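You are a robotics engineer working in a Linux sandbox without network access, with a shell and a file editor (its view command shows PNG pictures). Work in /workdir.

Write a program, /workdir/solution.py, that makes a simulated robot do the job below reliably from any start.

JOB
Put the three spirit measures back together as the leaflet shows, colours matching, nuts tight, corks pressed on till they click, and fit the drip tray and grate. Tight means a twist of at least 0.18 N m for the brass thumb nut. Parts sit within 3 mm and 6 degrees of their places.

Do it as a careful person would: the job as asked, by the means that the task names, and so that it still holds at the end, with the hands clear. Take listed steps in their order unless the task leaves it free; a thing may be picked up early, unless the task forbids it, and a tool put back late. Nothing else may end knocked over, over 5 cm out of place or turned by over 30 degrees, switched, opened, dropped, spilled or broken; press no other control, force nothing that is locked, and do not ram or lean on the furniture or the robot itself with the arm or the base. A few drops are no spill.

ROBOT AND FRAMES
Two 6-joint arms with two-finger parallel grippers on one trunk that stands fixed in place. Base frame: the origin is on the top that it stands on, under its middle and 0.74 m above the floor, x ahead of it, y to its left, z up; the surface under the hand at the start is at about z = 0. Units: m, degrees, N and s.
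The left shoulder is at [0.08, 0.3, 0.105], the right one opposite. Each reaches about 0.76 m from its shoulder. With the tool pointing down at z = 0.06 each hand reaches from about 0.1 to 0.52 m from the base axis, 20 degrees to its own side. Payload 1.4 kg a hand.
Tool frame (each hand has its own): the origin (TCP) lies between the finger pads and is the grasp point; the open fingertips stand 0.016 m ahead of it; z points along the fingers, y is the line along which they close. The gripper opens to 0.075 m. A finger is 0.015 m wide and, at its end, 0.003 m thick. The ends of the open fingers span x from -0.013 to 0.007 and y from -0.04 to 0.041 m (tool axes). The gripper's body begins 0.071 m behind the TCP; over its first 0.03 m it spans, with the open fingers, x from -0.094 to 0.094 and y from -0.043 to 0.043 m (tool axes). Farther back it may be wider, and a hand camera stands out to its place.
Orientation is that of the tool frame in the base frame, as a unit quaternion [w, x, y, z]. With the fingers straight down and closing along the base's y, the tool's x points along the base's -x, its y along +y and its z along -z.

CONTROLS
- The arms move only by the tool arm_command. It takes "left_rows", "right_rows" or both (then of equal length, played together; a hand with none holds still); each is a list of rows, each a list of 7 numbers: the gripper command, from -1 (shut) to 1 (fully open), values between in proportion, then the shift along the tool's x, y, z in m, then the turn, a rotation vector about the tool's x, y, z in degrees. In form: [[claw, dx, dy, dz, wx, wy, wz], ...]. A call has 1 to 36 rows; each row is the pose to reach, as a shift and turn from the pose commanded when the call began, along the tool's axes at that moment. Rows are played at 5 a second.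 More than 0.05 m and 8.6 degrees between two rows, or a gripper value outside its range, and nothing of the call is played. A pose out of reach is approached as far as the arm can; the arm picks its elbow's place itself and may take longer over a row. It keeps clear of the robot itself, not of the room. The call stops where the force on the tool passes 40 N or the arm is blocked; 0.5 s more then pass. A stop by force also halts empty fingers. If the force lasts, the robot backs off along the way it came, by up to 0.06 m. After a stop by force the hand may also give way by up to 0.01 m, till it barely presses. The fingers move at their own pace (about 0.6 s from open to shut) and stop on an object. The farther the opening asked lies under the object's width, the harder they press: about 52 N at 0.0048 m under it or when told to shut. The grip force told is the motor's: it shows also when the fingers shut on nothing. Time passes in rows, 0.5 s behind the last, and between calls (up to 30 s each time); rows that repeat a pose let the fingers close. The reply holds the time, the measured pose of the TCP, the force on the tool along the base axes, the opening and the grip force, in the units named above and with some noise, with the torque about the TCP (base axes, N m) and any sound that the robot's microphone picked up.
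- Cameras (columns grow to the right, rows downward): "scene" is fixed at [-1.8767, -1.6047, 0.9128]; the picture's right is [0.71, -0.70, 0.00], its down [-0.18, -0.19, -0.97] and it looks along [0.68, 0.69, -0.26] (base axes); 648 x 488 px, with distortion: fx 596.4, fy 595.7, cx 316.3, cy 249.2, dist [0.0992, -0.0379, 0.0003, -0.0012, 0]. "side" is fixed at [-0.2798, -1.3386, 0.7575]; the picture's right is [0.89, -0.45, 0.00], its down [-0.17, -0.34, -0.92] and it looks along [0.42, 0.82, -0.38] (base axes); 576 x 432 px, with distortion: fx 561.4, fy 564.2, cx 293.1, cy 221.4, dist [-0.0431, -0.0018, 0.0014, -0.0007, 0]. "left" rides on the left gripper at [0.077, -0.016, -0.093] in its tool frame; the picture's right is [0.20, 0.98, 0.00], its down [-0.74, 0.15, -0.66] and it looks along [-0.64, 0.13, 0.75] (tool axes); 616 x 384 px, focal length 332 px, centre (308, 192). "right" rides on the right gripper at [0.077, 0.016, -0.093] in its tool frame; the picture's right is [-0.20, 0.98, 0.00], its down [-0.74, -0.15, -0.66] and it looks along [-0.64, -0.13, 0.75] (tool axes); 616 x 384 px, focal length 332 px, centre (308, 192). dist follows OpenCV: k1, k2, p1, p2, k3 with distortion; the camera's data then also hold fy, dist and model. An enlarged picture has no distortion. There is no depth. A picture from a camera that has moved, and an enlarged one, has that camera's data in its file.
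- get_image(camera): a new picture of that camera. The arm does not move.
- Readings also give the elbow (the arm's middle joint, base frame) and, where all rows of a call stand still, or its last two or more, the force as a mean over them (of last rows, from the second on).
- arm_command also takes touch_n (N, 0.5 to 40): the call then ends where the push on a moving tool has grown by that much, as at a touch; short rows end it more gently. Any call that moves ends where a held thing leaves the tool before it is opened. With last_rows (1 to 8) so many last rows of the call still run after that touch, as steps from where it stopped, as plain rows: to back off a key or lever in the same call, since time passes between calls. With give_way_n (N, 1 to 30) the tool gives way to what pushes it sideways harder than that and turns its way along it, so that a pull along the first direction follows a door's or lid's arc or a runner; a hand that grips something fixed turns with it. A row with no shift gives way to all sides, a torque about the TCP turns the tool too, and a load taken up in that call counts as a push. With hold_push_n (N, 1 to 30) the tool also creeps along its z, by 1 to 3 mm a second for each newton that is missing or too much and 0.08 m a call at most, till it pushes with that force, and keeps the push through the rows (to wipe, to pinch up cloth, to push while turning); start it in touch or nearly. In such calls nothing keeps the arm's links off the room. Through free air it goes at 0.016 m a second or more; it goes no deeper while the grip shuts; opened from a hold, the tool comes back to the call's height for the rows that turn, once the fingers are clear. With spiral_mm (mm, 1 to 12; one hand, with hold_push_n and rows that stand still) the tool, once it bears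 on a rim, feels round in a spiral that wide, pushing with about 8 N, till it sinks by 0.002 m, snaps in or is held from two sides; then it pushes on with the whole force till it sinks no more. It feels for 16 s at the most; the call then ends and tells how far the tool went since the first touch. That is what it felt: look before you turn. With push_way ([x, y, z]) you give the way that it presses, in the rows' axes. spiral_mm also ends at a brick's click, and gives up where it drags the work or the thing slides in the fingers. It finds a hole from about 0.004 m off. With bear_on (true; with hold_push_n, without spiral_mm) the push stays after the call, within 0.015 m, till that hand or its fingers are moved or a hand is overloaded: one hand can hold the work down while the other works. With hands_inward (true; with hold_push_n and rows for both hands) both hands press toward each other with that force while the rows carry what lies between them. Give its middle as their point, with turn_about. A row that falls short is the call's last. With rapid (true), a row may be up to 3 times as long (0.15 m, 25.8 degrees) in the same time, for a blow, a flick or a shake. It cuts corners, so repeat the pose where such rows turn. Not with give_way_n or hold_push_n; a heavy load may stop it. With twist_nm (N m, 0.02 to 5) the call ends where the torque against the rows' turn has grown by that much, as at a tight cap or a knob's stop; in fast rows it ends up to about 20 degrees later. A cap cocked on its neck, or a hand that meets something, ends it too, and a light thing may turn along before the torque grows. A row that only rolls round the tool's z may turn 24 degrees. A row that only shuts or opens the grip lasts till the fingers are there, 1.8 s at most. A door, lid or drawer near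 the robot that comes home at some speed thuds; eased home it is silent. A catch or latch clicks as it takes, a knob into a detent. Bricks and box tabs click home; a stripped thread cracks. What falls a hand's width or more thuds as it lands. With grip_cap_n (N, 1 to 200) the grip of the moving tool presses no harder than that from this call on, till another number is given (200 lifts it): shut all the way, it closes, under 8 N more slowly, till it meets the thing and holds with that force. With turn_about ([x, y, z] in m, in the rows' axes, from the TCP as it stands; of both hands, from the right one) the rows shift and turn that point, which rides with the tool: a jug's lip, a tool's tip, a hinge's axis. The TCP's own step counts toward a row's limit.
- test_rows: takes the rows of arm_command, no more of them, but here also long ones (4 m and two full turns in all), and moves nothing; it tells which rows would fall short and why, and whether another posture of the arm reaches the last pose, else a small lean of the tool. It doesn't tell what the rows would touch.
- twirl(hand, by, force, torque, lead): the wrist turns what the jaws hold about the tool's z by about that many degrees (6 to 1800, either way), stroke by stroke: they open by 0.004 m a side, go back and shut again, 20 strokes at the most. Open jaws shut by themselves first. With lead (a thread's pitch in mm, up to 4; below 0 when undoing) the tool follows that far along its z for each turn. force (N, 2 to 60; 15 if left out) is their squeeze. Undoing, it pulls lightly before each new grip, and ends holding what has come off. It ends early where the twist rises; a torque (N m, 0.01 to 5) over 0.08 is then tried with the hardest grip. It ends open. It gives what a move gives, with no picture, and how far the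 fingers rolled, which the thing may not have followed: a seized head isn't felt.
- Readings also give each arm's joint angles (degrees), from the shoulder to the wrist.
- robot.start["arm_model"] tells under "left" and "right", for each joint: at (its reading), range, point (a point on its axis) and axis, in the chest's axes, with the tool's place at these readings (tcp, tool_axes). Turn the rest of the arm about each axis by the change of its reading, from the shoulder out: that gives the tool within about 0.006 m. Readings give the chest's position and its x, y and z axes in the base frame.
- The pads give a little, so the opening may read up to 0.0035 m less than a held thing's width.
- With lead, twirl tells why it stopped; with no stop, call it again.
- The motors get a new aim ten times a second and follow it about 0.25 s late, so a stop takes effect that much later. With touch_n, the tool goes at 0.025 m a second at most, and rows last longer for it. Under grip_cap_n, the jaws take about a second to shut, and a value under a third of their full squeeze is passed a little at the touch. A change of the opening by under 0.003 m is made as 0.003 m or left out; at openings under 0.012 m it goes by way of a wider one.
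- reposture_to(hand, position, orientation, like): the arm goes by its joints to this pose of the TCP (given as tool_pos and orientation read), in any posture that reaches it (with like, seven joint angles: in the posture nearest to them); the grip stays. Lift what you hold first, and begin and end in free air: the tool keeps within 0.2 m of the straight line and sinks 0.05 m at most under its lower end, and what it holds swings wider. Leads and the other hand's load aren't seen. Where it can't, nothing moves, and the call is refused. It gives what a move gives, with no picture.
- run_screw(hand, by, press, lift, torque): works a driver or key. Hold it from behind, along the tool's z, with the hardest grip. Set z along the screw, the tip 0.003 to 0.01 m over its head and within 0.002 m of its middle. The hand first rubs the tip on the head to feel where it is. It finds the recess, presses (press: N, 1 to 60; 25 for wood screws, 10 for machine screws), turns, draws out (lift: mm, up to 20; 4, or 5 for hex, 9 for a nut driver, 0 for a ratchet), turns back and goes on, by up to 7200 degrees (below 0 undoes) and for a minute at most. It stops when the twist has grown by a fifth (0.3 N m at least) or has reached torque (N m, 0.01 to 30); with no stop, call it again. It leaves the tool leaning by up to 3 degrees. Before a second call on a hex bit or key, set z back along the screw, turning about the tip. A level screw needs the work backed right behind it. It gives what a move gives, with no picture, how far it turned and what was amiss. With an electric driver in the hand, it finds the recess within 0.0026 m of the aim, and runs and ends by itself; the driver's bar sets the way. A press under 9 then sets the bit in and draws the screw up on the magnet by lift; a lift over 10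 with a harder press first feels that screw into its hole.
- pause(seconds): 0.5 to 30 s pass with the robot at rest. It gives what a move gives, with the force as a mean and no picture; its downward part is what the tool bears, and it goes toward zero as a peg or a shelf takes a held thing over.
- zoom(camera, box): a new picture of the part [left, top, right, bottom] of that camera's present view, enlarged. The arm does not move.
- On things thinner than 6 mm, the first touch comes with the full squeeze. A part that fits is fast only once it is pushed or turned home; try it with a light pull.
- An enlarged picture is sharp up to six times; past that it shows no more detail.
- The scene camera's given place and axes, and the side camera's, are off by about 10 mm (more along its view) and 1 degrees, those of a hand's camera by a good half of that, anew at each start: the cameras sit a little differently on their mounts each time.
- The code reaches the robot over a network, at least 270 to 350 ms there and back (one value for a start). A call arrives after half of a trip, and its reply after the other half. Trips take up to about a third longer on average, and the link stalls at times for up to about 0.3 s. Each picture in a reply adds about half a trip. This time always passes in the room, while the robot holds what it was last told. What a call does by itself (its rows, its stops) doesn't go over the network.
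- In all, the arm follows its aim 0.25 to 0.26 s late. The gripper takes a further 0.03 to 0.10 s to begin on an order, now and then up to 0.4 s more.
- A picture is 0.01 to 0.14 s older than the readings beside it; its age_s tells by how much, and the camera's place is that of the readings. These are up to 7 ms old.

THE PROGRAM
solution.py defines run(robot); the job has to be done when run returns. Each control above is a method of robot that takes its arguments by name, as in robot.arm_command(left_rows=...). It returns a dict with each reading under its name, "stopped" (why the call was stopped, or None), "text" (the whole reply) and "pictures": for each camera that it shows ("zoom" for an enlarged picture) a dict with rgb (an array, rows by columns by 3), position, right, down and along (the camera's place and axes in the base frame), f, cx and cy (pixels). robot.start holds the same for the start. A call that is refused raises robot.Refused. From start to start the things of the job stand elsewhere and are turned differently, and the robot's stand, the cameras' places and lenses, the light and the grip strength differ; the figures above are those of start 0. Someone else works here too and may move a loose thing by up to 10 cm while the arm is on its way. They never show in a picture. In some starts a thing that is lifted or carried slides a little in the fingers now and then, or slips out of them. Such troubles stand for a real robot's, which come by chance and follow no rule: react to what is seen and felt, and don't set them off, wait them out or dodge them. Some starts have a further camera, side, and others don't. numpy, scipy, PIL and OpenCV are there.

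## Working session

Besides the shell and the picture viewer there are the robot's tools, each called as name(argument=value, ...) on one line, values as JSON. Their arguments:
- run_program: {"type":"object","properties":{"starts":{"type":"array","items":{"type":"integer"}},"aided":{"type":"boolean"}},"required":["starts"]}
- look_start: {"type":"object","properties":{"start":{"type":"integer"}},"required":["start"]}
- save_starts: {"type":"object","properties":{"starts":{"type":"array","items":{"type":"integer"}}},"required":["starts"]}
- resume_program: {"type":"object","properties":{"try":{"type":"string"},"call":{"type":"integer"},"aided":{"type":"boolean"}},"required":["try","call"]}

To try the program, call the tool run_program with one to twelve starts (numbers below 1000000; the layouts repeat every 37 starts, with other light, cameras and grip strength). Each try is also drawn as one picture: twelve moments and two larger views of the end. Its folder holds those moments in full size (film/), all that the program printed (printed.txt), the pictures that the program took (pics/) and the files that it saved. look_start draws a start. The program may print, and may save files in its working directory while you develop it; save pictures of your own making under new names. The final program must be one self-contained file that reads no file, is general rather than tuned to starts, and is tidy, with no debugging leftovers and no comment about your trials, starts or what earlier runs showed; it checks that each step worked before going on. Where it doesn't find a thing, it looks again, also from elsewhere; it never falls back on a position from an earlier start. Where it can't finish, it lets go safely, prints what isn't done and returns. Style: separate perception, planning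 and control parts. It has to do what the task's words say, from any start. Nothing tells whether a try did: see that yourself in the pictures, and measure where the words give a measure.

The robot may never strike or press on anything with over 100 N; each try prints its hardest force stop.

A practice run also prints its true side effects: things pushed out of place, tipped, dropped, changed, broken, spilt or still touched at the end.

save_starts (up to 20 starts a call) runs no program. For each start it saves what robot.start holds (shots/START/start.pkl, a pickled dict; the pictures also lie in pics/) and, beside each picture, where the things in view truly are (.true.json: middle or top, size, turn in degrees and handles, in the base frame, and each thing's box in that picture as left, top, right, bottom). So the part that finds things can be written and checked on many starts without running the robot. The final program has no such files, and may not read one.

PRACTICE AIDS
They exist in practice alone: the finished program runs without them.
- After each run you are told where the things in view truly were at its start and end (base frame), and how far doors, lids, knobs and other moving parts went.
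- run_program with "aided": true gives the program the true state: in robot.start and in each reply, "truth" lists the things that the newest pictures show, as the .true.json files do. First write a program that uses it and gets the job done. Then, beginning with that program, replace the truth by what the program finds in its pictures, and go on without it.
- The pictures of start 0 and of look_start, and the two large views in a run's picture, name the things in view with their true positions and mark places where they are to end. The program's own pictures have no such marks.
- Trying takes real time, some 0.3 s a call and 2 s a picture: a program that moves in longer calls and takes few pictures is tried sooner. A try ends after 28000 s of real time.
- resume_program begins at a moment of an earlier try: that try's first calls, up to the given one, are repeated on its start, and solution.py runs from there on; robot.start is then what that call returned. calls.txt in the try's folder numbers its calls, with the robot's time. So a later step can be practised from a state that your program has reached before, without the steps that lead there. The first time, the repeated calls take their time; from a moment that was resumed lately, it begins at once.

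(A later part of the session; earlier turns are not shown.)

```bash
cd /workdir; cat src/head.py src/geom.py src/things.py
```

```text
"""Puts the bank of three spirit measures together with two arms and their hand cameras."""
import copy
import itertools

import cv2
import numpy as np
from scipy import ndimage
from scipy.spatial.transform import Rotation

HANDS = ('left', 'right')
UP = np.array([0.0, 0.0, 1.0])


# ---------------------------------------------------------------- geometry

def unit(v):
    v = np.asarray(v, float)
    return v / (np.linalg.norm(v, axis=-1, keepdims=True) + 1e-12)


def wrap(angle):
    return (angle + np.pi) % (2 * np.pi) - np.pi


def about(axis, angle):
    """The rotation matrices about axis 0, 1 or 2 for an angle or an array of angles."""
    angle = np.asarray(angle, float)
    i, j = (axis + 1) % 3, (axis + 2) % 3
    R = np.zeros(angle.shape + (3, 3))
    R[..., axis, axis] = 1
    R[..., i, i] = R[..., j, j] = np.cos(angle)
    R[..., j, i] = np.sin(angle)
    R[..., i, j] = -np.sin(angle)
    return R


def turn_of(R):
    return Rotation.from_matrix(R).as_rotvec()


def turn_by(vector):
    return Rotation.from_rotvec(vector).as_matrix()


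def turn_between(a, b):
    """The smallest rotation that takes direction a to direction b."""
    axis = np.cross(a, b)
    return turn_by(unit(axis) * np.arctan2(np.linalg.norm(axis), np.dot(a, b)))


def heading_of(v):
    return np.arctan2(v[1], v[0])


def corners_of(low, high):
    return np.array(list(itertools.product(*zip(low, high))))


class Pose:
    """A rigid transform, or an array of them: p is the origin, the columns of R are the axes."""

    def __init__(self, p=(0, 0, 0), R=None):
        self.p = np.array(p, float)
        self.R = np.eye(3) if R is None else np.array(R, float)

    @staticmethod
    def stack(poses):
        return Pose([pose.p for pose in poses], [pose.R for pose in poses])

    def __len__(self):
        return len(self.p)

    def __getitem__(self, index):
        return Pose(self.p[index], self.R[index])

    def __matmul__(self, other):
        if isinstance(other, Pose):
            return Pose(self.p + (self.R @ other.p[..., None])[..., 0], self.R @ other.R)
        return np.asarray(other, float) @ self.R.T + self.p

    def inv(self):
        return Pose(-self.R.T @ self.p, self.R.T)

    def shifted(self, d):
        return Pose(self.p + d, self.R)

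    def raised(self, height):
        return self.shifted(height * UP)

    def nudged(self, x, pivot):
        """Shifted by x[:3] and turned by the rotation vector x[3:] about the pivot."""
        turn = turn_by(x[3:])
        return Pose(pivot + turn @ (self.p - pivot) + x[:3], turn @ self.R)

    def offset_from(self, other, pivot):
        """The x for which other.nudged(x, pivot) is this pose."""
        turn = self.R @ other.R.T
        return np.r_[self.p - pivot - turn @ (other.p - pivot), turn_of(turn)]

    def toward(self, other, share):
        return self.nudged(share * other.offset_from(self, self.p), self.p)


# ---------------------------------------------------------------- kinematics
# Joints: base yaw, shoulder, elbow, wrist pitch, wrist swing, roll (radians, the same senses for both arms).

ARM_BASE = {'left': np.array([0.06, 0.3, 0.105]), 'right': np.array([0.06, -0.3, 0.105])}
SHOULDER, UPPER_ARM, FOREARM = np.array([0.02, 0, 0]), np.array([0, 0, 0.264]), np.array([0.245, 0, 0.06])
WRIST, HAND = np.array([0.074, 0, 0]), np.array([0.044, 0, 0.1663])
TOOL_AT_ZERO = np.array([[0, 0, 1.0], [0, 1, 0], [-1, 0, 0]])
JOINT_LOW = np.radians([-148, -88, -88, -88, -88, -118])
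JOINT_HIGH = np.radians([148, 118, 80, 88, 88, 118])


def arm_frames(hand, q):
    """For joint angles (..., 6): the places of shoulder, elbow, wrist, swing joint and TCP, and the link axes."""
    q = np.asarray(q, float)
    base = about(2, q[..., 0])
    upper, fore, wrist = (base @ about(1, q[..., 1:n].sum(-1)) for n in (2, 3, 4))
    tool = wrist @ about(2, q[..., 4]) @ about(0, q[..., 5]) @ TOOL_AT_ZERO
    steps = [ARM_BASE[hand] + base @ SHOULDER, upper @ UPPER_ARM, fore @ FOREARM, wrist @ WRIST, tool @ HAND]
    return np.cumsum(steps, axis=0), (base, upper, fore, wrist, tool)


def forward(hand, q):
    places, axes = arm_frames(hand, q)
    return Pose(places[-1], axes[-1])


def jacobian(hand, q):
    """How the TCP shifts and the tool turns for a small turn of each joint."""
    places, (base, _, _, wrist, tool) = arm_frames(hand, q)
    axes = np.array([UP, base[:, 1], base[:, 1], base[:, 1], wrist[:, 2], tool[:, 2]])
    on_axis = np.array([ARM_BASE[hand], *places[:4], places[3]])
    return np.vstack([np.cross(axes, places[-1] - on_axis).T, axes.T])


def inverse(hand, p, R):
    """Joint angles for tool places (..., 3) and orientations (..., 3, 3); NaN where the arm is too short."""
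    w = p - R @ HAND - ARM_BASE[hand]
    yaw = np.arctan2(w[..., 1], w[..., 0])
    rest = about(2, -yaw) @ R @ TOOL_AT_ZERO.T
    swing = np.arcsin(np.clip(rest[..., 1, 0], -1, 1))
    pitch = np.arctan2(-rest[..., 2, 0], rest[..., 0, 0])
    rest = about(2, -swing) @ about(1, -pitch) @ rest
    out = np.hypot(w[..., 0], w[..., 1]) - SHOULDER[0] - WRIST[0] * np.cos(pitch)
    up = w[..., 2] + WRIST[0] * np.sin(pitch)
    span, upper = np.hypot(out, up), UPPER_ARM[2]
    cosine = (upper ** 2 + span ** 2 - FOREARM @ FOREARM) / (2 * upper * span)
    shoulder = np.arctan2(out, up) - np.arccos(np.where(np.abs(cosine) < 1, cosine, np.nan))
    fore = np.arctan2(FOREARM[2], FOREARM[0]) - np.arctan2(up - upper * np.cos(shoulder), out - upper * np.sin(shoulder))
    roll = np.arctan2(rest[..., 2, 1], rest[..., 1, 1])
    return np.stack([yaw, shoulder, fore - shoulder, pitch - fore, swing, roll], axis=-1)


def joint_room(q):
    """Degrees to the nearest joint limit; far below zero where there is no solution."""
    return np.degrees(np.nan_to_num(np.minimum(q - JOINT_LOW, JOINT_HIGH - q).min(-1), nan=-9))


def tool_axes(heading, lean):
    """Fingers down and closing level, the camera facing 'heading', the fingertips leaning that way by 'lean'."""
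    return about(2, heading) @ about(1, np.pi / 2 - np.asarray(lean)) @ TOOL_AT_ZERO


def side_of(hand):
    return 1 if hand == 'right' else -1


def other_than(hand):
    return HANDS[hand == 'left']


def mirrored(hand, degrees):
    """Joint angles for either hand from those of the right one."""
    return np.radians(degrees) * ((-1, 1, 1, 1, -1, -1) if hand == 'left' else 1)


# ---------------------------------------------------------------- the things of the job
# Station frame: the origin is on the table under the green rod, x points to the back, y to the red rod.

COLOURS = ('red', 'green', 'yellow')
ROD_Y = {'red': 0.085, 'green': 0.0, 'yellow': -0.085}
ROD_TOP = {'red': 0.1893, 'green': 0.2033, 'yellow': 0.2233}
PIN_LENGTH, THREAD_LENGTH = 0.0245, 0.01
PLATE_LOW, PLATE_HIGH = (-0.102, -0.1342, 0.0), (0.039, 0.1342, 0.0056)
BEAM_LOW, BEAM_HIGH = (-0.0276, -0.1243, 0.0534), (0.0276, 0.1243, 0.078)
SEAT_RADIUS, SEAT_TOP = 0.01524, 0.0944
RIB_TOP, TRAY_X = 0.0097, -0.0698
CORNERS = ((1, 1), (1, -1), (-1, -1), (-1, 1))


def rod_shape(colour):
    top = ROD_TOP[colour]
    thread = top - PIN_LENGTH - THREAD_LENGTH
    shape = Shape()
    shape.cylinder(SEAT_RADIUS, BEAM_HIGH[2], 0.0911, rims=(0.5, 1))
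    shape.circle(0.0134, SEAT_TOP)
    shape.posts.append((0, 0, 0.0134, 0.0911, SEAT_TOP))
    shape.cylinder(0.00397, SEAT_TOP, thread, rims=(0, 0), step=0.0025)
    shape.cylinder(0.00394, thread, top - PIN_LENGTH, rims=(0, 0), weight=0.5)
    shape.cylinder(0.0028, top - 0.023, top - 0.0013, rims=(0, 0.5), step=0.0015)
    shape.circle(0.002, top)
    return shape


def base_shape():
    """The station with nothing on it."""
    shape = Shape()
    shape.box(PLATE_LOW, PLATE_HIGH, weight=0)
    (front, right, _), (back, left, top) = PLATE_LOW, PLATE_HIGH
    for x in (front, back):
        shape.line((x, right + 0.008, top), (x, left - 0.008, top), step=0.006)
    shape.box(BEAM_LOW, BEAM_HIGH, rounding=0.0016, step=0.004)
    for side in (1, -1):
        shape.line((front + 0.008, side * left, top), (back - 0.008, side * left, top), step=0.004)
        shape.box((-0.02, side * 0.11 - 0.008, 0), (0.02, side * 0.11 + 0.008, BEAM_LOW[2]), weight=0)
        for x, y, half in ((TRAY_X, 0.113, (0.014, 0.0017)), (-0.1003, 0.075, (0.0017, 0.014)),
                           (-0.0393, 0.075, (0.0017, 0.014))):
            middle = np.array([x, side * y])
            shape.box((*middle - half, top), (*middle + half, RIB_TOP), step=0.0042)
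    for colour, y in ROD_Y.items():
        shape.include(rod_shape(colour), np.array([0, y, 0]))
        shape.outline([(-0.0282, y + 0.019 + i * 0.0082, 0.0654 + j * 0.00745) for i, j in CORNERS])
        shape.line((-0.028, y, 0.0613), (-0.046, y, 0.0613), 0.0039)
        shape.box((-0.052, y - 0.003, 0.0466), (-0.027, y + 0.003, 0.0646), weight=0)
    return shape


# Fingers, in the tool frame, with y counted outward from the pad.
FINGER_EDGES = np.array([
    [[3.3, 0, 16], [-7.4, 0, 16.1]], [[-7.4, 0, 16.1], [-23.7, 0, -2.1]], [[3.3, 0, 16], [3.6, 2.2, 16.5]],
    [[3.6, 3.1, 15.6], [3.8, 7.7, -11.3]], [[3.8, 7.7, -11.3], [2.3, 13.1, -22.6]]]) / 1000
FINGER_HULLS = [np.array(corners) / 1000 for corners in (
    [[3.5, 0, 16.5], [-7.5, 0, 16.5], [3.6, 3.2, 16.5], [-7.5, 3.2, 16.5],
     [3.8, 0, -11], [3.8, 7.8, -11], [-32, 0, -11], [-32, 7.8, -11]],
    [[3.8, 0, -11], [3.8, 7.8, -11], [-32, 0, -11], [-32, 7.8, -11],
     [3.8, 2, -70], [3.8, 25, -70], [0, 27, -48], [-85, 2, -70], [-85, 25, -70]])]
PALM_HULL = corners_of((-0.094, -0.045, -0.1), (0.007, 0.045, -0.068))
FINGER_TIP = np.array([[0.0033, 0, 0.016], [-0.0074, 0, 0.016]])
FULL_OPENING = 0.075


def fingers_shape(gap):
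    shape = Shape()
    for side in (1, -1):
        for a, b in (FINGER_EDGES + (0, gap / 2, 0)) * (1, side, 1):
            shape.line(a, b, step=0.0015)
    return shape


def nominal_mount(hand):
    """The hand camera's pose in the tool frame, as built."""
    side = side_of(hand)
    right, along = unit([-0.2022 * side, 0.9793, 0]), unit([-0.6428, -0.1327 * side, 0.7545])
    return Pose((0.0775, 0.016 * side, -0.0935), np.c_[right, np.cross(along, right), along])


class Kind:
    """A sort of part. Its frame stands in the middle of its foot, z up as it sits when fitted.

    grasps are tool poses in that frame, symmetries the poses in which the part looks the same, and rests the
    ways it can lie on the table. It is held by a place 'width' wide, with 'squeeze' newtons."""

    def __init__(self, name, colour, shape, half_size, height, width, squeeze, grasps, symmetries, rests):
        self.name, self.colour, self.shape, self.half_size, self.height = name, colour, shape, np.array(half_size), height
        self.width, self.squeeze, self.rests = width, squeeze, rests
        self.grasps, self.symmetries = Pose.stack(grasps), Pose.stack(symmetries)
        self.round = half_size[0] == half_size[1]
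        self.middle = np.array([0, 0, height / 2])
        around = np.radians(np.arange(0, 360, 30 if self.round else 90) + 45)
        rim = np.c_[np.cos(around), np.sin(around)] * half_size * (1.04 if self.round else 2 ** 0.5)
        self.hull = np.array([(x, y, z) for x, y in rim for z in (0, height)])
        cells = [max(1, round(size / 0.016)) for size in (2 * half_size[0], 2 * half_size[1], height)]
        grid = itertools.product(*[(np.arange(n) + 0.5) / n - 0.5 for n in cells])
        self.cells = np.array([c for c in grid if not self.round or np.hypot(*c[:2]) < 0.4]) * (*2 * self.half_size, height)
        self.cells += self.middle
        self.cell_radius = min(0.011, 0.7 * height)

    def width_in(self, grasp):
        """How wide the part is between the fingers, for a tool pose in its frame or an array of them."""
        return np.where(np.abs(grasp.R[..., 2, 1]) > 0.7, self.height, self.width)


def grasp_at(point, heading, lean, floor, depth=0.009):
    """The tool with the given point between its pads, raised where its tips would reach below 'floor'."""
    tool = Pose(point, tool_axes(heading, lean)) @ Pose((0.003, 0, -depth))
    return tool.raised(max(0.0, floor - (tool @ FINGER_TIP)[:, 2].min()))


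def round_kind(name, colour, profile, rings, squeeze, hold, floor, depth=0.009, reversible=True, more_grasps=()):
    radius, height = np.max(profile, axis=0)
    grasps = [grasp_at((0, 0, hold), 0, lean, floor, depth) for lean in LEANS] + list(more_grasps)
    turned_over = Pose((0, 0, height), about(1, np.pi))
    spins = [Pose(R=about(2, spin)) for spin in np.radians(np.arange(0, 360, 10))]
    rests = [Pose(), Pose((-height / 2, 0, radius), about(1, np.pi / 2))] + [turned_over] * (not reversible)
    return Kind(name, colour, Shape().turned(profile, rings), (radius, radius), height, 2 * radius, squeeze, grasps,
                spins, rests)


def drum_kind(name, colour, radius, height, chamfer, hole, squeeze, floor):
    low, high = chamfer, height - chamfer
    rings = [(radius, low, 1), (radius, high, 1), (radius - chamfer, height, 0.4), (radius - chamfer, 0, 0.4),
             (hole, height, 1), (hole, 0, 1)]
    profile = [(radius - chamfer, 0), (radius, low), (radius, high), (radius - chamfer, height)]
    return round_kind(name, colour, profile, rings, squeeze, height / 2, floor)


def tube_kind(colour, height):
    radius = 0.01955
    rings = [(radius, z, weight) for edge, weight in ((0, 0.3), (BAND[0], 1), (BAND[1], 1)) for z in (edge, height - edge)]
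    return round_kind(colour + ' tube', colour, [(radius, 0), (radius, height)], rings, 20, height - 0.028, 0.01, depth=0.005)


def head_kind(colour):
    profile = [(0.015, 0), (0.015, 0.002), (0.0152, 0.004), (0.0152, 0.0075), (0.02145, 0.0075), (0.02145, 0.0194), (0.0209, 0.02)]
    rings = [(0.02145, 0.0075, 1), (0.02145, 0.0194, 1), (0.0209, 0.02, 0.4), (0.00555, 0.02, 1), (0.0145, 0, 0.3)]
    return round_kind(colour + ' head', colour, profile, rings, 30, 0.0135, 0.005, reversible=False)


def cork_kind():
    profile = [(0.0112, 0), (0.01155, 0.0174), (0.0089, 0.0298)]
    rings = [(0.0112, 0, 1), (0.01155, 0.0174, 0.5), (0.0089, 0.0298, 1), (0.0042, 0, 1), (0.0028, 0.0298, 1)]
    by_ends = [Pose((0, 0, 0.0149), about(0, turn)) @ Pose((0.003, 0, -0.009)) for turn in (np.pi / 2, -np.pi / 2)]
    return round_kind('cork', 'tan', profile, rings, 200, 0.011, 0.002, reversible=False, more_grasps=by_ends)


def long_kind(name, shape, half_size, height, width, holds, floor):
    """Each hold is a point and the heading of the thin wall or the edges that are pinched there."""
    grasps = [grasp_at(point, heading + turn, lean, floor) for point, heading in holds for turn in (0, np.pi)
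              for lean in np.radians(np.arange(-60, 61, 10))]
    return Kind(name, None, shape, half_size, height, width, 200, grasps, [Pose(), Pose(R=about(2, np.pi))], [Pose()])


def tray_kind():
    shape = Shape()
    shape.box((-0.0272, -0.11, 0), (0.0272, 0.11, 0.0173), rounding=0.0013, step=0.004)
    shape.outline([(0.025 * i, 0.1072 * j, 0.0173) for i, j in CORNERS], step=0.004, weight=0.3)
    holds = [((-0.026, y, 0.013), np.pi / 2) for y in np.arange(-3, 4) * 0.025] + [((-0.004, y, 0.013), 0) for y in (0.1087, -0.1087)]
    return long_kind('tray', shape, (0.0272, 0.11), 0.0173, 0.003, holds, 0.0065)


def grate_kind():
    shape = Shape()
    for x in np.arange(-2, 3) * 0.01018:
        shape.box((x - 0.00255, -0.1055, 0.01), (x + 0.00255, 0.1055, 0.0128), weight=0)
        shape.outline([(x + 0.00255 * i, 0.1055 * j, 0.0128) for i, j in CORNERS], step=0.005)
    for y in (0.042, -0.042):
        shape.box((-0.0015, y - 0.0118, 0.0128), (0.0015, y + 0.0118, 0.026), step=0.002)
    return long_kind('grate', shape, (0.023, 0.1055), 0.026, 0.024, [((0, 0.042, 0.021), 0)], 0.0148)


SPIGOT, TRAY_FLOOR = 0.007, 0.003
NUT_REST, CORK_GAP = 0.008, 0.0053      # a loose nut over its head; a pressed cork over its nut
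PITCH = 0.00125
BAND = (0.0112, 0.0158)         # of a tube, from either end
LEANS = np.radians(np.arange(-175, 181, 5))
RING = drum_kind('ring', 'orange', 0.02205, 0.008, 0.0005, 0.0157, 8, 0.001)
FLOAT = drum_kind('float', 'blue', 0.0105, 0.0171, 0.0006, 0.00585, 25, 0.003)
NUT = drum_kind('nut', 'yellow', 0.0133, 0.012, 0.0004, 0.0053, 25, 0.0025)
TUBES = {colour: tube_kind(colour, height) for colour, height in zip(COLOURS, (0.055, 0.069, 0.089))}
HEADS = {colour: head_kind(colour) for colour in COLOURS}
CORK, TRAY, GRATE = cork_kind(), tray_kind(), grate_kind()
NEEDED = {**dict.fromkeys((RING, FLOAT, NUT, CORK), 3), **dict.fromkeys((*TUBES.values(), *HEADS.values(), TRAY, GRATE), 1)}

# The leaflet's steps. A place is the colour of a rod, or the front of the station.
STEPS = [(kinds[colour] if isinstance(kinds, dict) else kinds, colour)
         for kinds in (RING, FLOAT, TUBES, HEADS, NUT, CORK) for colour in COLOURS] + [(TRAY, 'front'), (GRATE, 'front')]


def goal_of(kind, place):
    """Where a part belongs, in the station's frame."""
    if not kind.round:
        return Pose((TRAY_X, 0, PLATE_HIGH[2] + TRAY_FLOOR * (kind is GRATE)))
    stack = [RING, TUBES[place], HEADS[place], NUT, CORK]
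    feet = np.cumsum([BEAM_HIGH[2], RING.height, stack[1].height - SPIGOT, stack[2].height, NUT.height + CORK_GAP])
    return Pose((0, ROD_Y[place], SEAT_TOP if kind is FLOAT else feet[stack.index(kind)]))
```

```bash
cd /workdir; cat src/track.py src/calib.py
```

```text
# ---------------------------------------------------------------- perception: fitting shapes to pictures

SLACK = 0.0003              # a solid does not hide what lies this little under its skin
EDGE_CONTRAST = 0.05        # change of log colour per pixel that counts as half an edge


class Shape:
    """Edge samples of a rigid thing, and the solids that may hide them."""

    def __init__(self):
        self.rows = np.zeros((0, 8))    # point, tangent, signed radius of a rounded edge, weight
        self.boxes = []                 # low corner, high corner
        self.posts = []                 # x, y, radius, bottom, top

    def _add(self, points, tangents, radius, weight):
        ones = np.ones((len(points), 1))
        self.rows = np.vstack([self.rows, np.hstack([points, tangents * ones, radius * ones, weight * ones])])

    def line(self, a, b, radius=0.0, step=0.003, weight=1.0, taper=0.0):
        a, b = np.array(a, float), np.array(b, float)
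        n = max(2, round(np.linalg.norm(b - a) / step))
        share = (np.arange(n)[:, None] + 0.5) / n
        for side in (1, -1) if radius else (0,):
            self._add(a + share * (b - a), unit(b - a), side * (radius + taper * share), weight)

    def outline(self, corners, **options):
        for a, b in zip(corners, np.roll(corners, 1, axis=0)):
            self.line(a, b, **options)

    def circle(self, radius, z, x=0.0, y=0.0, step=0.002, weight=1.0):
        t = np.linspace(0, 2 * np.pi, max(12, round(2 * np.pi * radius / step)), endpoint=False)
        self._add(np.c_[x + radius * np.cos(t), y + radius * np.sin(t), z + 0 * t],
                  np.c_[-np.sin(t), np.cos(t), 0 * t], 0.0, weight)

    def cylinder(self, radius, bottom, top, x=0.0, y=0.0, step=0.002, rims=(1, 1), weight=1.0):
        self.line((x, y, bottom), (x, y, top), radius, step, weight)
        for z, rim in zip((bottom, top), rims):
            if rim:
                self.circle(radius, z, x, y, step, weight * rim)
        self.posts.append((x, y, radius, bottom, top))

    def turned(self, profile, rings, step=0.0012):
        """A round body from its outer profile of (radius, z), with rings of (radius, z, weight) that show on it."""
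        for (r0, z0), (r1, z1) in zip(profile, profile[1:]):
            if z1 - z0 > 2 * step:
                self.line((0, 0, z0), (0, 0, z1), r0, step, taper=r1 - r0)
            slices = 1 + int(abs(r1 - r0) / 0.0007) if z1 > z0 else 0
            for a, b in zip(np.arange(slices) / max(slices, 1), np.arange(1, slices + 1) / max(slices, 1)):
                radius = min(r0 + (r1 - r0) * a, r0 + (r1 - r0) * b)
                self.posts.append((0, 0, radius, z0 + (z1 - z0) * a - SLACK * (a > 0), z0 + (z1 - z0) * b + SLACK * (b < 1)))
        for radius, z, weight in rings:
            self.circle(radius, z, step=step, weight=weight)
        return self

    def box(self, low, high, rounding=0.0, step=0.003, weight=1.0):
        ends = np.array([np.add(low, rounding), np.subtract(high, rounding)])
        for axis in range(3):
            if weight and ends[1, axis] - ends[0, axis] > step:
                for i, j in ((0, 0), (0, 1), (1, 0), (1, 1)):
                    a = np.empty(3)
                    a[axis], a[axis - 1], a[axis - 2] = ends[0, axis], ends[i, axis - 1], ends[j, axis - 2]
                    b = a.copy()
                    b[axis] = ends[1, axis]
                    self.line(a, b, rounding, step, weight)
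        self.boxes.append((np.add(low, 0.3 * rounding), np.subtract(high, 0.3 * rounding)))

    def include(self, other, at, weight=1.0):
        rows = other.rows.copy()
        rows[:, :3] += at
        rows[:, 7] *= weight
        self.rows = np.vstack([self.rows, rows[rows[:, 7] > 0]])
        self.boxes += [(low + at, high + at) for low, high in other.boxes]
        self.posts += [(x + at[0], y + at[1], r, z0 + at[2], z1 + at[2]) for x, y, r, z0, z1 in other.posts]

    def edges(self, eye):
        """Where the samples lie as seen from the eye: rounded edges move out to their silhouette."""
        points, tangents, radius = self.rows[:, :3], self.rows[:, 3:6], self.rows[:, 6:7]
        across = np.cross(tangents, points - eye)
        distance = np.linalg.norm(across, axis=1, keepdims=True) + 1e-9
        sine = np.clip(radius / distance, -0.9, 0.9)
        across /= distance
        return points + radius * (across * np.sqrt(1 - sine ** 2) + np.cross(tangents, across) * sine)

    def hides(self, points, eye):
        """Which of the points the solids hide from the eye."""
        ray = eye - points
        ray[np.abs(ray) < 1e-9] = 1e-9
        hidden = np.zeros(len(points), bool)
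        for low, high in self.boxes:
            t0, t1 = (low + SLACK - points) / ray, (high - SLACK - points) / ray
            hidden |= np.minimum(t0, t1).max(1).clip(0) < np.maximum(t0, t1).min(1).clip(None, 1)
        flat = (ray[:, :2] ** 2).sum(1)
        for x, y, radius, bottom, top in self.posts:
            rel = points[:, :2] - (x, y)
            middle = -(rel * ray[:, :2]).sum(1) / flat
            half = np.sqrt(np.maximum(middle ** 2 - ((rel ** 2).sum(1) - (radius - SLACK) ** 2) / flat, 0))
            t0, t1 = (bottom + SLACK - points[:, 2]) / ray[:, 2], (top - SLACK - points[:, 2]) / ray[:, 2]
            hidden |= (np.maximum(middle - half, np.minimum(t0, t1)).clip(0)
                       < np.minimum(middle + half, np.maximum(t0, t1)).clip(None, 1))
        return hidden


class Picture:
    """One picture with its lens; 'camera' is the camera's pose in whichever frame the caller works in."""

    def __init__(self, data, camera):
        self.rgb = np.asarray(data['rgb'])[:, :, :3]
        self.f, self.centre = data['f'], np.array([data['cx'], data['cy']]) - 0.5
        self.size = np.array(self.rgb.shape[1::-1])
        self.camera, self.maps = camera, {}
        self.blocked = np.zeros(self.rgb.shape[:2], np.uint8)
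        self.tone = np.log(cv2.GaussianBlur(self.rgb.astype(np.float32), (0, 0), 0.7) + 20)

    def project(self, points):
        local = self.camera.inv() @ points
        depth = np.maximum(local[..., 2:], 1e-3)
        return self.centre + self.f * local[..., :2] / depth

    def ray(self, pixels):
        xy = (np.asarray(pixels, float) - self.centre) / self.f
        return np.concatenate([xy, np.ones(xy.shape[:-1] + (1,))], axis=-1) @ self.camera.R.T

    def on_level(self, pixels, z):
        ray = self.ray(pixels)
        return self.camera.p + ray * ((z - self.camera.p[2]) / ray[..., 2:])

    def shows(self, pixels, border=3):
        """Which of the pixels lie in the picture and clear of the hand."""
        inside = ((pixels >= border) & (pixels <= self.size - 1 - border)).all(-1)
        u, v = np.clip(pixels, 0, self.size - 1).round().astype(int).T
        return inside & (self.blocked[v, u].T == 0)

    def block(self, points, grow=0.0):
        """Marks the outline of a convex body, given by its corners, as hidden."""
        local = self.camera.inv() @ points
        local = local[local[:, 2] > 0.005]
        if len(local) > 2:
            pixels = np.clip(self.centre + self.f * local[:, :2] / local[:, 2:], -2e4, 2e4)
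            hull = cv2.convexHull(pixels.round().astype(np.int32))
            cv2.fillConvexPoly(self.blocked, hull, 1)
            cv2.polylines(self.blocked, [hull], True, 1, 3 + round(2 * grow * self.f / local[:, 2].mean()))

    def without(self, *bodies, grow=0.0):
        """A copy in which these convex bodies count as hidden as well."""
        picture = copy.copy(self)
        picture.blocked = self.blocked.copy()
        for corners in bodies:
            picture.block(corners, grow)
        return picture

    def sample(self, image, pixels):
        pixels = pixels.astype(np.float32)
        return cv2.remap(image, pixels[..., 0], pixels[..., 1], cv2.INTER_LINEAR, borderMode=cv2.BORDER_REPLICATE)

    def edge_strength(self, pixels, normals, reach):
        """Contrast across each sample's edge at whole steps from -reach to reach along its normal."""
        steps = np.arange(-reach - 1, reach + 2)[None, :, None]
        line = pixels[:, None] + steps * normals[:, None]
        along = normals[:, None, ::-1] * (1.3, -1.3)
        profile = sum(self.sample(self.tone, line + k * along) for k in (-1, 0, 1)) / 3
        strength = np.linalg.norm(profile[:, 2:] - profile[:, :-2], axis=2) / 2
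        return strength * self.shows(line[:, 1:-1].reshape(-1, 2), 1).reshape(strength.shape)

    def edge_maps(self, scale):
        """At that scale, for eight directions, how much each pixel looks like an edge across that direction."""
        if scale not in self.maps:
            tone = cv2.resize(self.tone, None, fx=scale, fy=scale, interpolation=cv2.INTER_AREA)
            gx, gy = cv2.Sobel(tone, -1, 1, 0) / 8, cv2.Sobel(tone, -1, 0, 1) / 8
            xx, xy, yy = (gx * gx).sum(2), (gx * gy).sum(2), (gy * gy).sum(2)
            angles = np.arange(8, dtype=np.float32)[:, None, None] * np.float32(np.pi / 8)
            across = np.sqrt(np.abs(xx * np.cos(angles) ** 2 + xy * np.sin(2 * angles) + yy * np.sin(angles) ** 2))
            strength = np.maximum(across - np.roll(across, 4, axis=0), 0)
            self.maps[scale] = strength / (strength + EDGE_CONTRAST)
        size = self.maps[scale].shape[:0:-1]
        clear = cv2.resize(self.blocked.astype(np.float32), size, interpolation=cv2.INTER_AREA) == 0
        return [cv2.GaussianBlur(np.where(clear, edges, np.float32(0.15)), (0, 0), 1.0) for edges in self.maps[scale]]

    def view_of(self, shape, pose):
        """The visible edge samples of a shape: indices, points, pixels and unit normals in the picture."""
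        eye = pose.inv() @ self.camera.p
        local = shape.edges(eye)
        points = pose @ local
        pixels = self.project(points)
        index = np.flatnonzero(self.shows(pixels) & ((points - self.camera.p) @ self.camera.R[:, 2] > 0.02))
        index = index[~shape.hides(local[index], eye)]
        tangents = unit(self.project(points[index] + 1e-4 * shape.rows[index, 3:6] @ pose.R.T) - pixels[index])
        return index, points[index], pixels[index], tangents[:, ::-1] * (1, -1)


def best_shift(picture, shape, poses, reach, covariance):
    """Of the poses, each moved across the view by up to reach (m), the one whose edges fit the picture best.

    Along the line of sight it is put where the covariance of its place makes it likeliest."""
    local = picture.camera.inv() @ (poses[0] @ shape.rows[:, :3].mean(0))
    depth = max(0.03, local[2])
    across = np.c_[np.eye(2), -local[:2] / depth] @ picture.camera.R.T
    to_space = covariance @ across.T @ np.linalg.inv(across @ covariance @ across.T)
    span = reach * picture.f / depth
    scale = 0.75 ** max(0, round(np.log(24 / span) / np.log(0.75)))
    k = int(span * scale) + 1
    maps = [np.pad(edges, k + 1, constant_values=0.15) for edges in picture.edge_maps(scale)]
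    dv, du = np.mgrid[-k:k + 1, -k:k + 1]
    best = (0.0, poses[0])
    for pose in poses:
        index, _, pixels, normals = picture.view_of(shape, pose)
        bins = np.round(np.arctan2(normals[:, 1], normals[:, 0]) * 8 / np.pi).astype(int) % 8
        score = np.zeros(du.shape, np.float32)
        for (u, v), b, w in zip(((pixels + 0.5) * scale + 0.5).round().astype(int), bins, shape.rows[index, 7]):
            score += w * maps[b][v:v + 2 * k + 1, u:u + 2 * k + 1]
        score *= (1 - 0.1 * (du ** 2 + dv ** 2) / k ** 2) / (shape.rows[index, 7].sum() + 10)
        if len(index) >= 8 and score.max() > best[0]:
            shift = np.array([du.flat[score.argmax()], dv.flat[score.argmax()]]) * depth / picture.f / scale
            best = (score.max(), pose.shifted(to_space @ shift))
    return best[1]


def match_edges(picture, shape, pose, blur):
    """Pairs each visible sample with the picture's likeliest edge within about 'blur' pixels."""
    index, points, pixels, normals = picture.view_of(shape, pose)
    if not len(index):
        return index, points, pixels, normals, np.zeros(0), np.zeros(0)
    reach = int(2.5 * blur) + 2
    strength = picture.edge_strength(pixels, normals, reach)
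    before, here, after = strength[:, :-2], strength[:, 1:-1], strength[:, 2:]
    peak = (here >= before) & (here > after) & (before > 0) & (after > 0)
    offsets = np.arange(1 - reach, reach) + 0.5 * (before - after) / np.minimum(before + after - 2 * here, -1e-6)
    odds = peak * here ** 2 / (here ** 2 + EDGE_CONTRAST ** 2) * np.exp(-0.5 * (np.where(peak, offsets, 0) / blur) ** 2)
    best = (np.arange(len(index)), odds.argmax(1))
    return index, points, pixels, normals, np.where(odds[best] > 0, offsets[best], 0), odds[best]


class Fit:
    """A fitted pose, what the pictures alone tell about it, and the share of the shape's edges that were found."""

    def __init__(self, pose, pivot, information, support, count):
        self.pose, self.pivot, self.information, self.support, self.count = pose, pivot, information, support, count


def fit_shape(pictures, shape, guess, spread, pivot=None, reach=0.003, starts=None, blur=0.0015):
    """Fits a shape's pose to pictures. The guess holds within 'spread' (six deviations or their covariance).

    It first seeks as far as 'reach' round the starts, or round the guess."""
    pivot = guess.p if pivot is None else pivot
    spread = np.asarray(spread, float)
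    covariance = spread if spread.ndim == 2 else np.diag(spread ** 2)
    prior, pose = np.linalg.inv(covariance), best_shift(pictures[0], shape, starts or [guess], reach, covariance[:3, :3])
    if reach > 0.015:
        pose = best_shift(pictures[0], shape, [pose], reach / 3, covariance[:3, :3])
    for share in (1, 1, 0.7, 0.5, 0.35, 0.25, 0.15, 0, 0, 0):
        information, pull, found, total, count = np.zeros((6, 6)), np.zeros(6), 0.0, 1e-9, 0
        for picture in pictures:
            pixel = np.linalg.norm(pose @ shape.rows[:, :3].mean(0) - picture.camera.p) / picture.f
            width = max(share * blur / pixel, 0.00025 / pixel, 1.0)
            index, points, pixels, normals, offsets, odds = match_edges(picture, shape, pose, width)
            local = picture.camera.inv() @ points
            slope = np.c_[normals, -(normals * local[:, :2]).sum(1) / local[:, 2]] * picture.f / local[:, 2:]
            slope = slope @ picture.camera.R.T
            jacobian = np.c_[slope, np.cross(points - pivot, slope)]
            weight = odds * shape.rows[index, 7]
            information += jacobian.T @ (jacobian * weight[:, None]) / (2 * width) ** 2
            pull += jacobian.T @ (weight * offsets) / (2 * width) ** 2
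            found, total, count = found + weight.sum(), total + shape.rows[index, 7].sum(), count + len(index)
        step = np.linalg.solve(information + prior, pull - prior @ pose.offset_from(guess, pivot))
        pose = pose.nudged(step, pivot)
    return Fit(pose, pivot, information, found / total, count)


# ---------------------------------------------------------------- perception: where the hands truly are

def gravity_torques(hand, q):
    """Roughly what the arm's weight puts on each joint (N m)."""
    (shoulder, elbow, wrist, swing, tcp), axes = arm_frames(hand, q)
    masses = [((shoulder + elbow) / 2, 1.3), ((elbow + wrist) / 2, 1.3), (swing + axes[3] @ (0, 0, 0.04), 0.4),
              (tcp + axes[4] @ (-0.04, 0, -0.115), 0.9)]
    pitch = axes[0][:, 1]
    joints = [(shoulder, pitch, 0), (elbow, pitch, 1), (wrist, pitch, 2), (swing, axes[3][:, 2], 3),
              (swing, axes[4][:, 2], 3)]
    return np.array([0.0] + [9.81 * np.cross(UP, sum(m * (c - place) for c, m in masses[first:])) @ axis
                             for place, axis, first in joints])


class Calibration:
    """A Kalman filter for the station's place and for how the links stray from the joint readings.

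    Each joint has an offset, a give under gravity, a play, and a part that holds for the present posture only."""

    LOCAL = np.radians([0.2, 0.25, 0.25, 0.35, 0.35, 0.35])
    SPREAD = np.r_[np.radians([1, 1, 1, 2.5, 2.5, 2.5, 0, 0.15, 0.15, 0.7, 0.7, 0.7, 0, 0, 0, 0.3, 0.3, 0.3]), LOCAL]
    FIT_NOISE = np.diag([0.00015] * 3 + [0.001] * 3) ** 2

    def __init__(self):
        size = len(self.SPREAD)
        self.slots = {hand: 3 + size * i + np.arange(size) for i, hand in enumerate(HANDS)}
        self.state = np.zeros(3 + 2 * size)
        self.covariance = np.diag(np.r_[0.02, 0.02, 0.06, self.SPREAD, self.SPREAD] ** 2)
        self.mounts = {hand: nominal_mount(hand) for hand in HANDS}

    @property
    def station(self):
        return Pose((*self.state[:2], 0), about(2, self.state[2]))

    def place_station(self, pose):
        self.state[:3] = (*pose.p[:2], heading_of(pose.R[:, 0]))

    @staticmethod
    def terms(hand, q):
        load = gravity_torques(hand, q)
        return np.hstack([np.eye(6), np.diag(load), np.diag(np.tanh(load / 0.1)), np.eye(6)])

    def stray(self, hand, q):
        return self.terms(hand, q) @ self.state[self.slots[hand]]

    def tool(self, hand, reading):
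        return forward(hand, reading + self.stray(hand, reading))

    def camera(self, hand, reading):
        return self.tool(hand, reading) @ self.mounts[hand]

    def moved(self, hand, distance):
        """The farther the hand has gone, the less of the last posture's own error is left."""
        local, kept = self.slots[hand][-6:], np.exp(-distance / 0.25)
        self.state[local] *= kept
        self.covariance[local] *= kept
        self.covariance[:, local] *= kept
        self.covariance[local, local] += (1 - kept ** 2) * self.LOCAL ** 2

    def apparent_shift(self, hand, reading, pivot):
        """How each entry of the state shifts and turns the station about the pivot, as this camera sees it."""
        effect = np.zeros((6, len(self.state)))
        effect[0, 0] = effect[1, 1] = effect[5, 2] = 1
        effect[:3, 2] = np.cross(UP, pivot - self.station.p)
        joints = jacobian(hand, reading)
        joints[:3] += np.cross(joints[3:].T, pivot - forward(hand, reading).p).T
        effect[:, self.slots[hand]] = -joints @ self.terms(hand, reading)
        return effect

    def spread(self, hand, reading, pivot):
        effect = self.apparent_shift(hand, reading, pivot)
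        return effect @ self.covariance @ effect.T + self.FIT_NOISE

    def learn(self, hand, reading, fit):
        """Takes in a fit of the station that was made with this filter's station as guess and its spread."""
        spread = self.spread(hand, reading, fit.pivot)
        gain = self.covariance @ self.apparent_shift(hand, reading, fit.pivot).T @ np.linalg.inv(spread)
        self.state += gain @ fit.pose.offset_from(self.station, fit.pivot)
        self.covariance -= gain @ (spread - np.linalg.inv(np.linalg.inv(spread) + fit.information)) @ gain.T


def fit_mount(hand, pictures):
    """Where the camera sits on the hand, from pictures of the open fingers that are set in the tool frame."""
    mount, shape = nominal_mount(hand), fingers_shape(FULL_OPENING)
    spread = [0.005] * 3 + [0.004] * 3
    fits = [fit_shape(pictures, shape, Pose(), spread, mount.p, reach=0.014, starts=[Pose(mount.R[:, 2] * depth)], blur=0.001)
            for depth in (-0.008, -0.004, 0.0, 0.004, 0.008)]
    best = max(fits, key=lambda fit: fit.support)
    return best.pose.inv() @ mount if best.support > 0.55 else None
```

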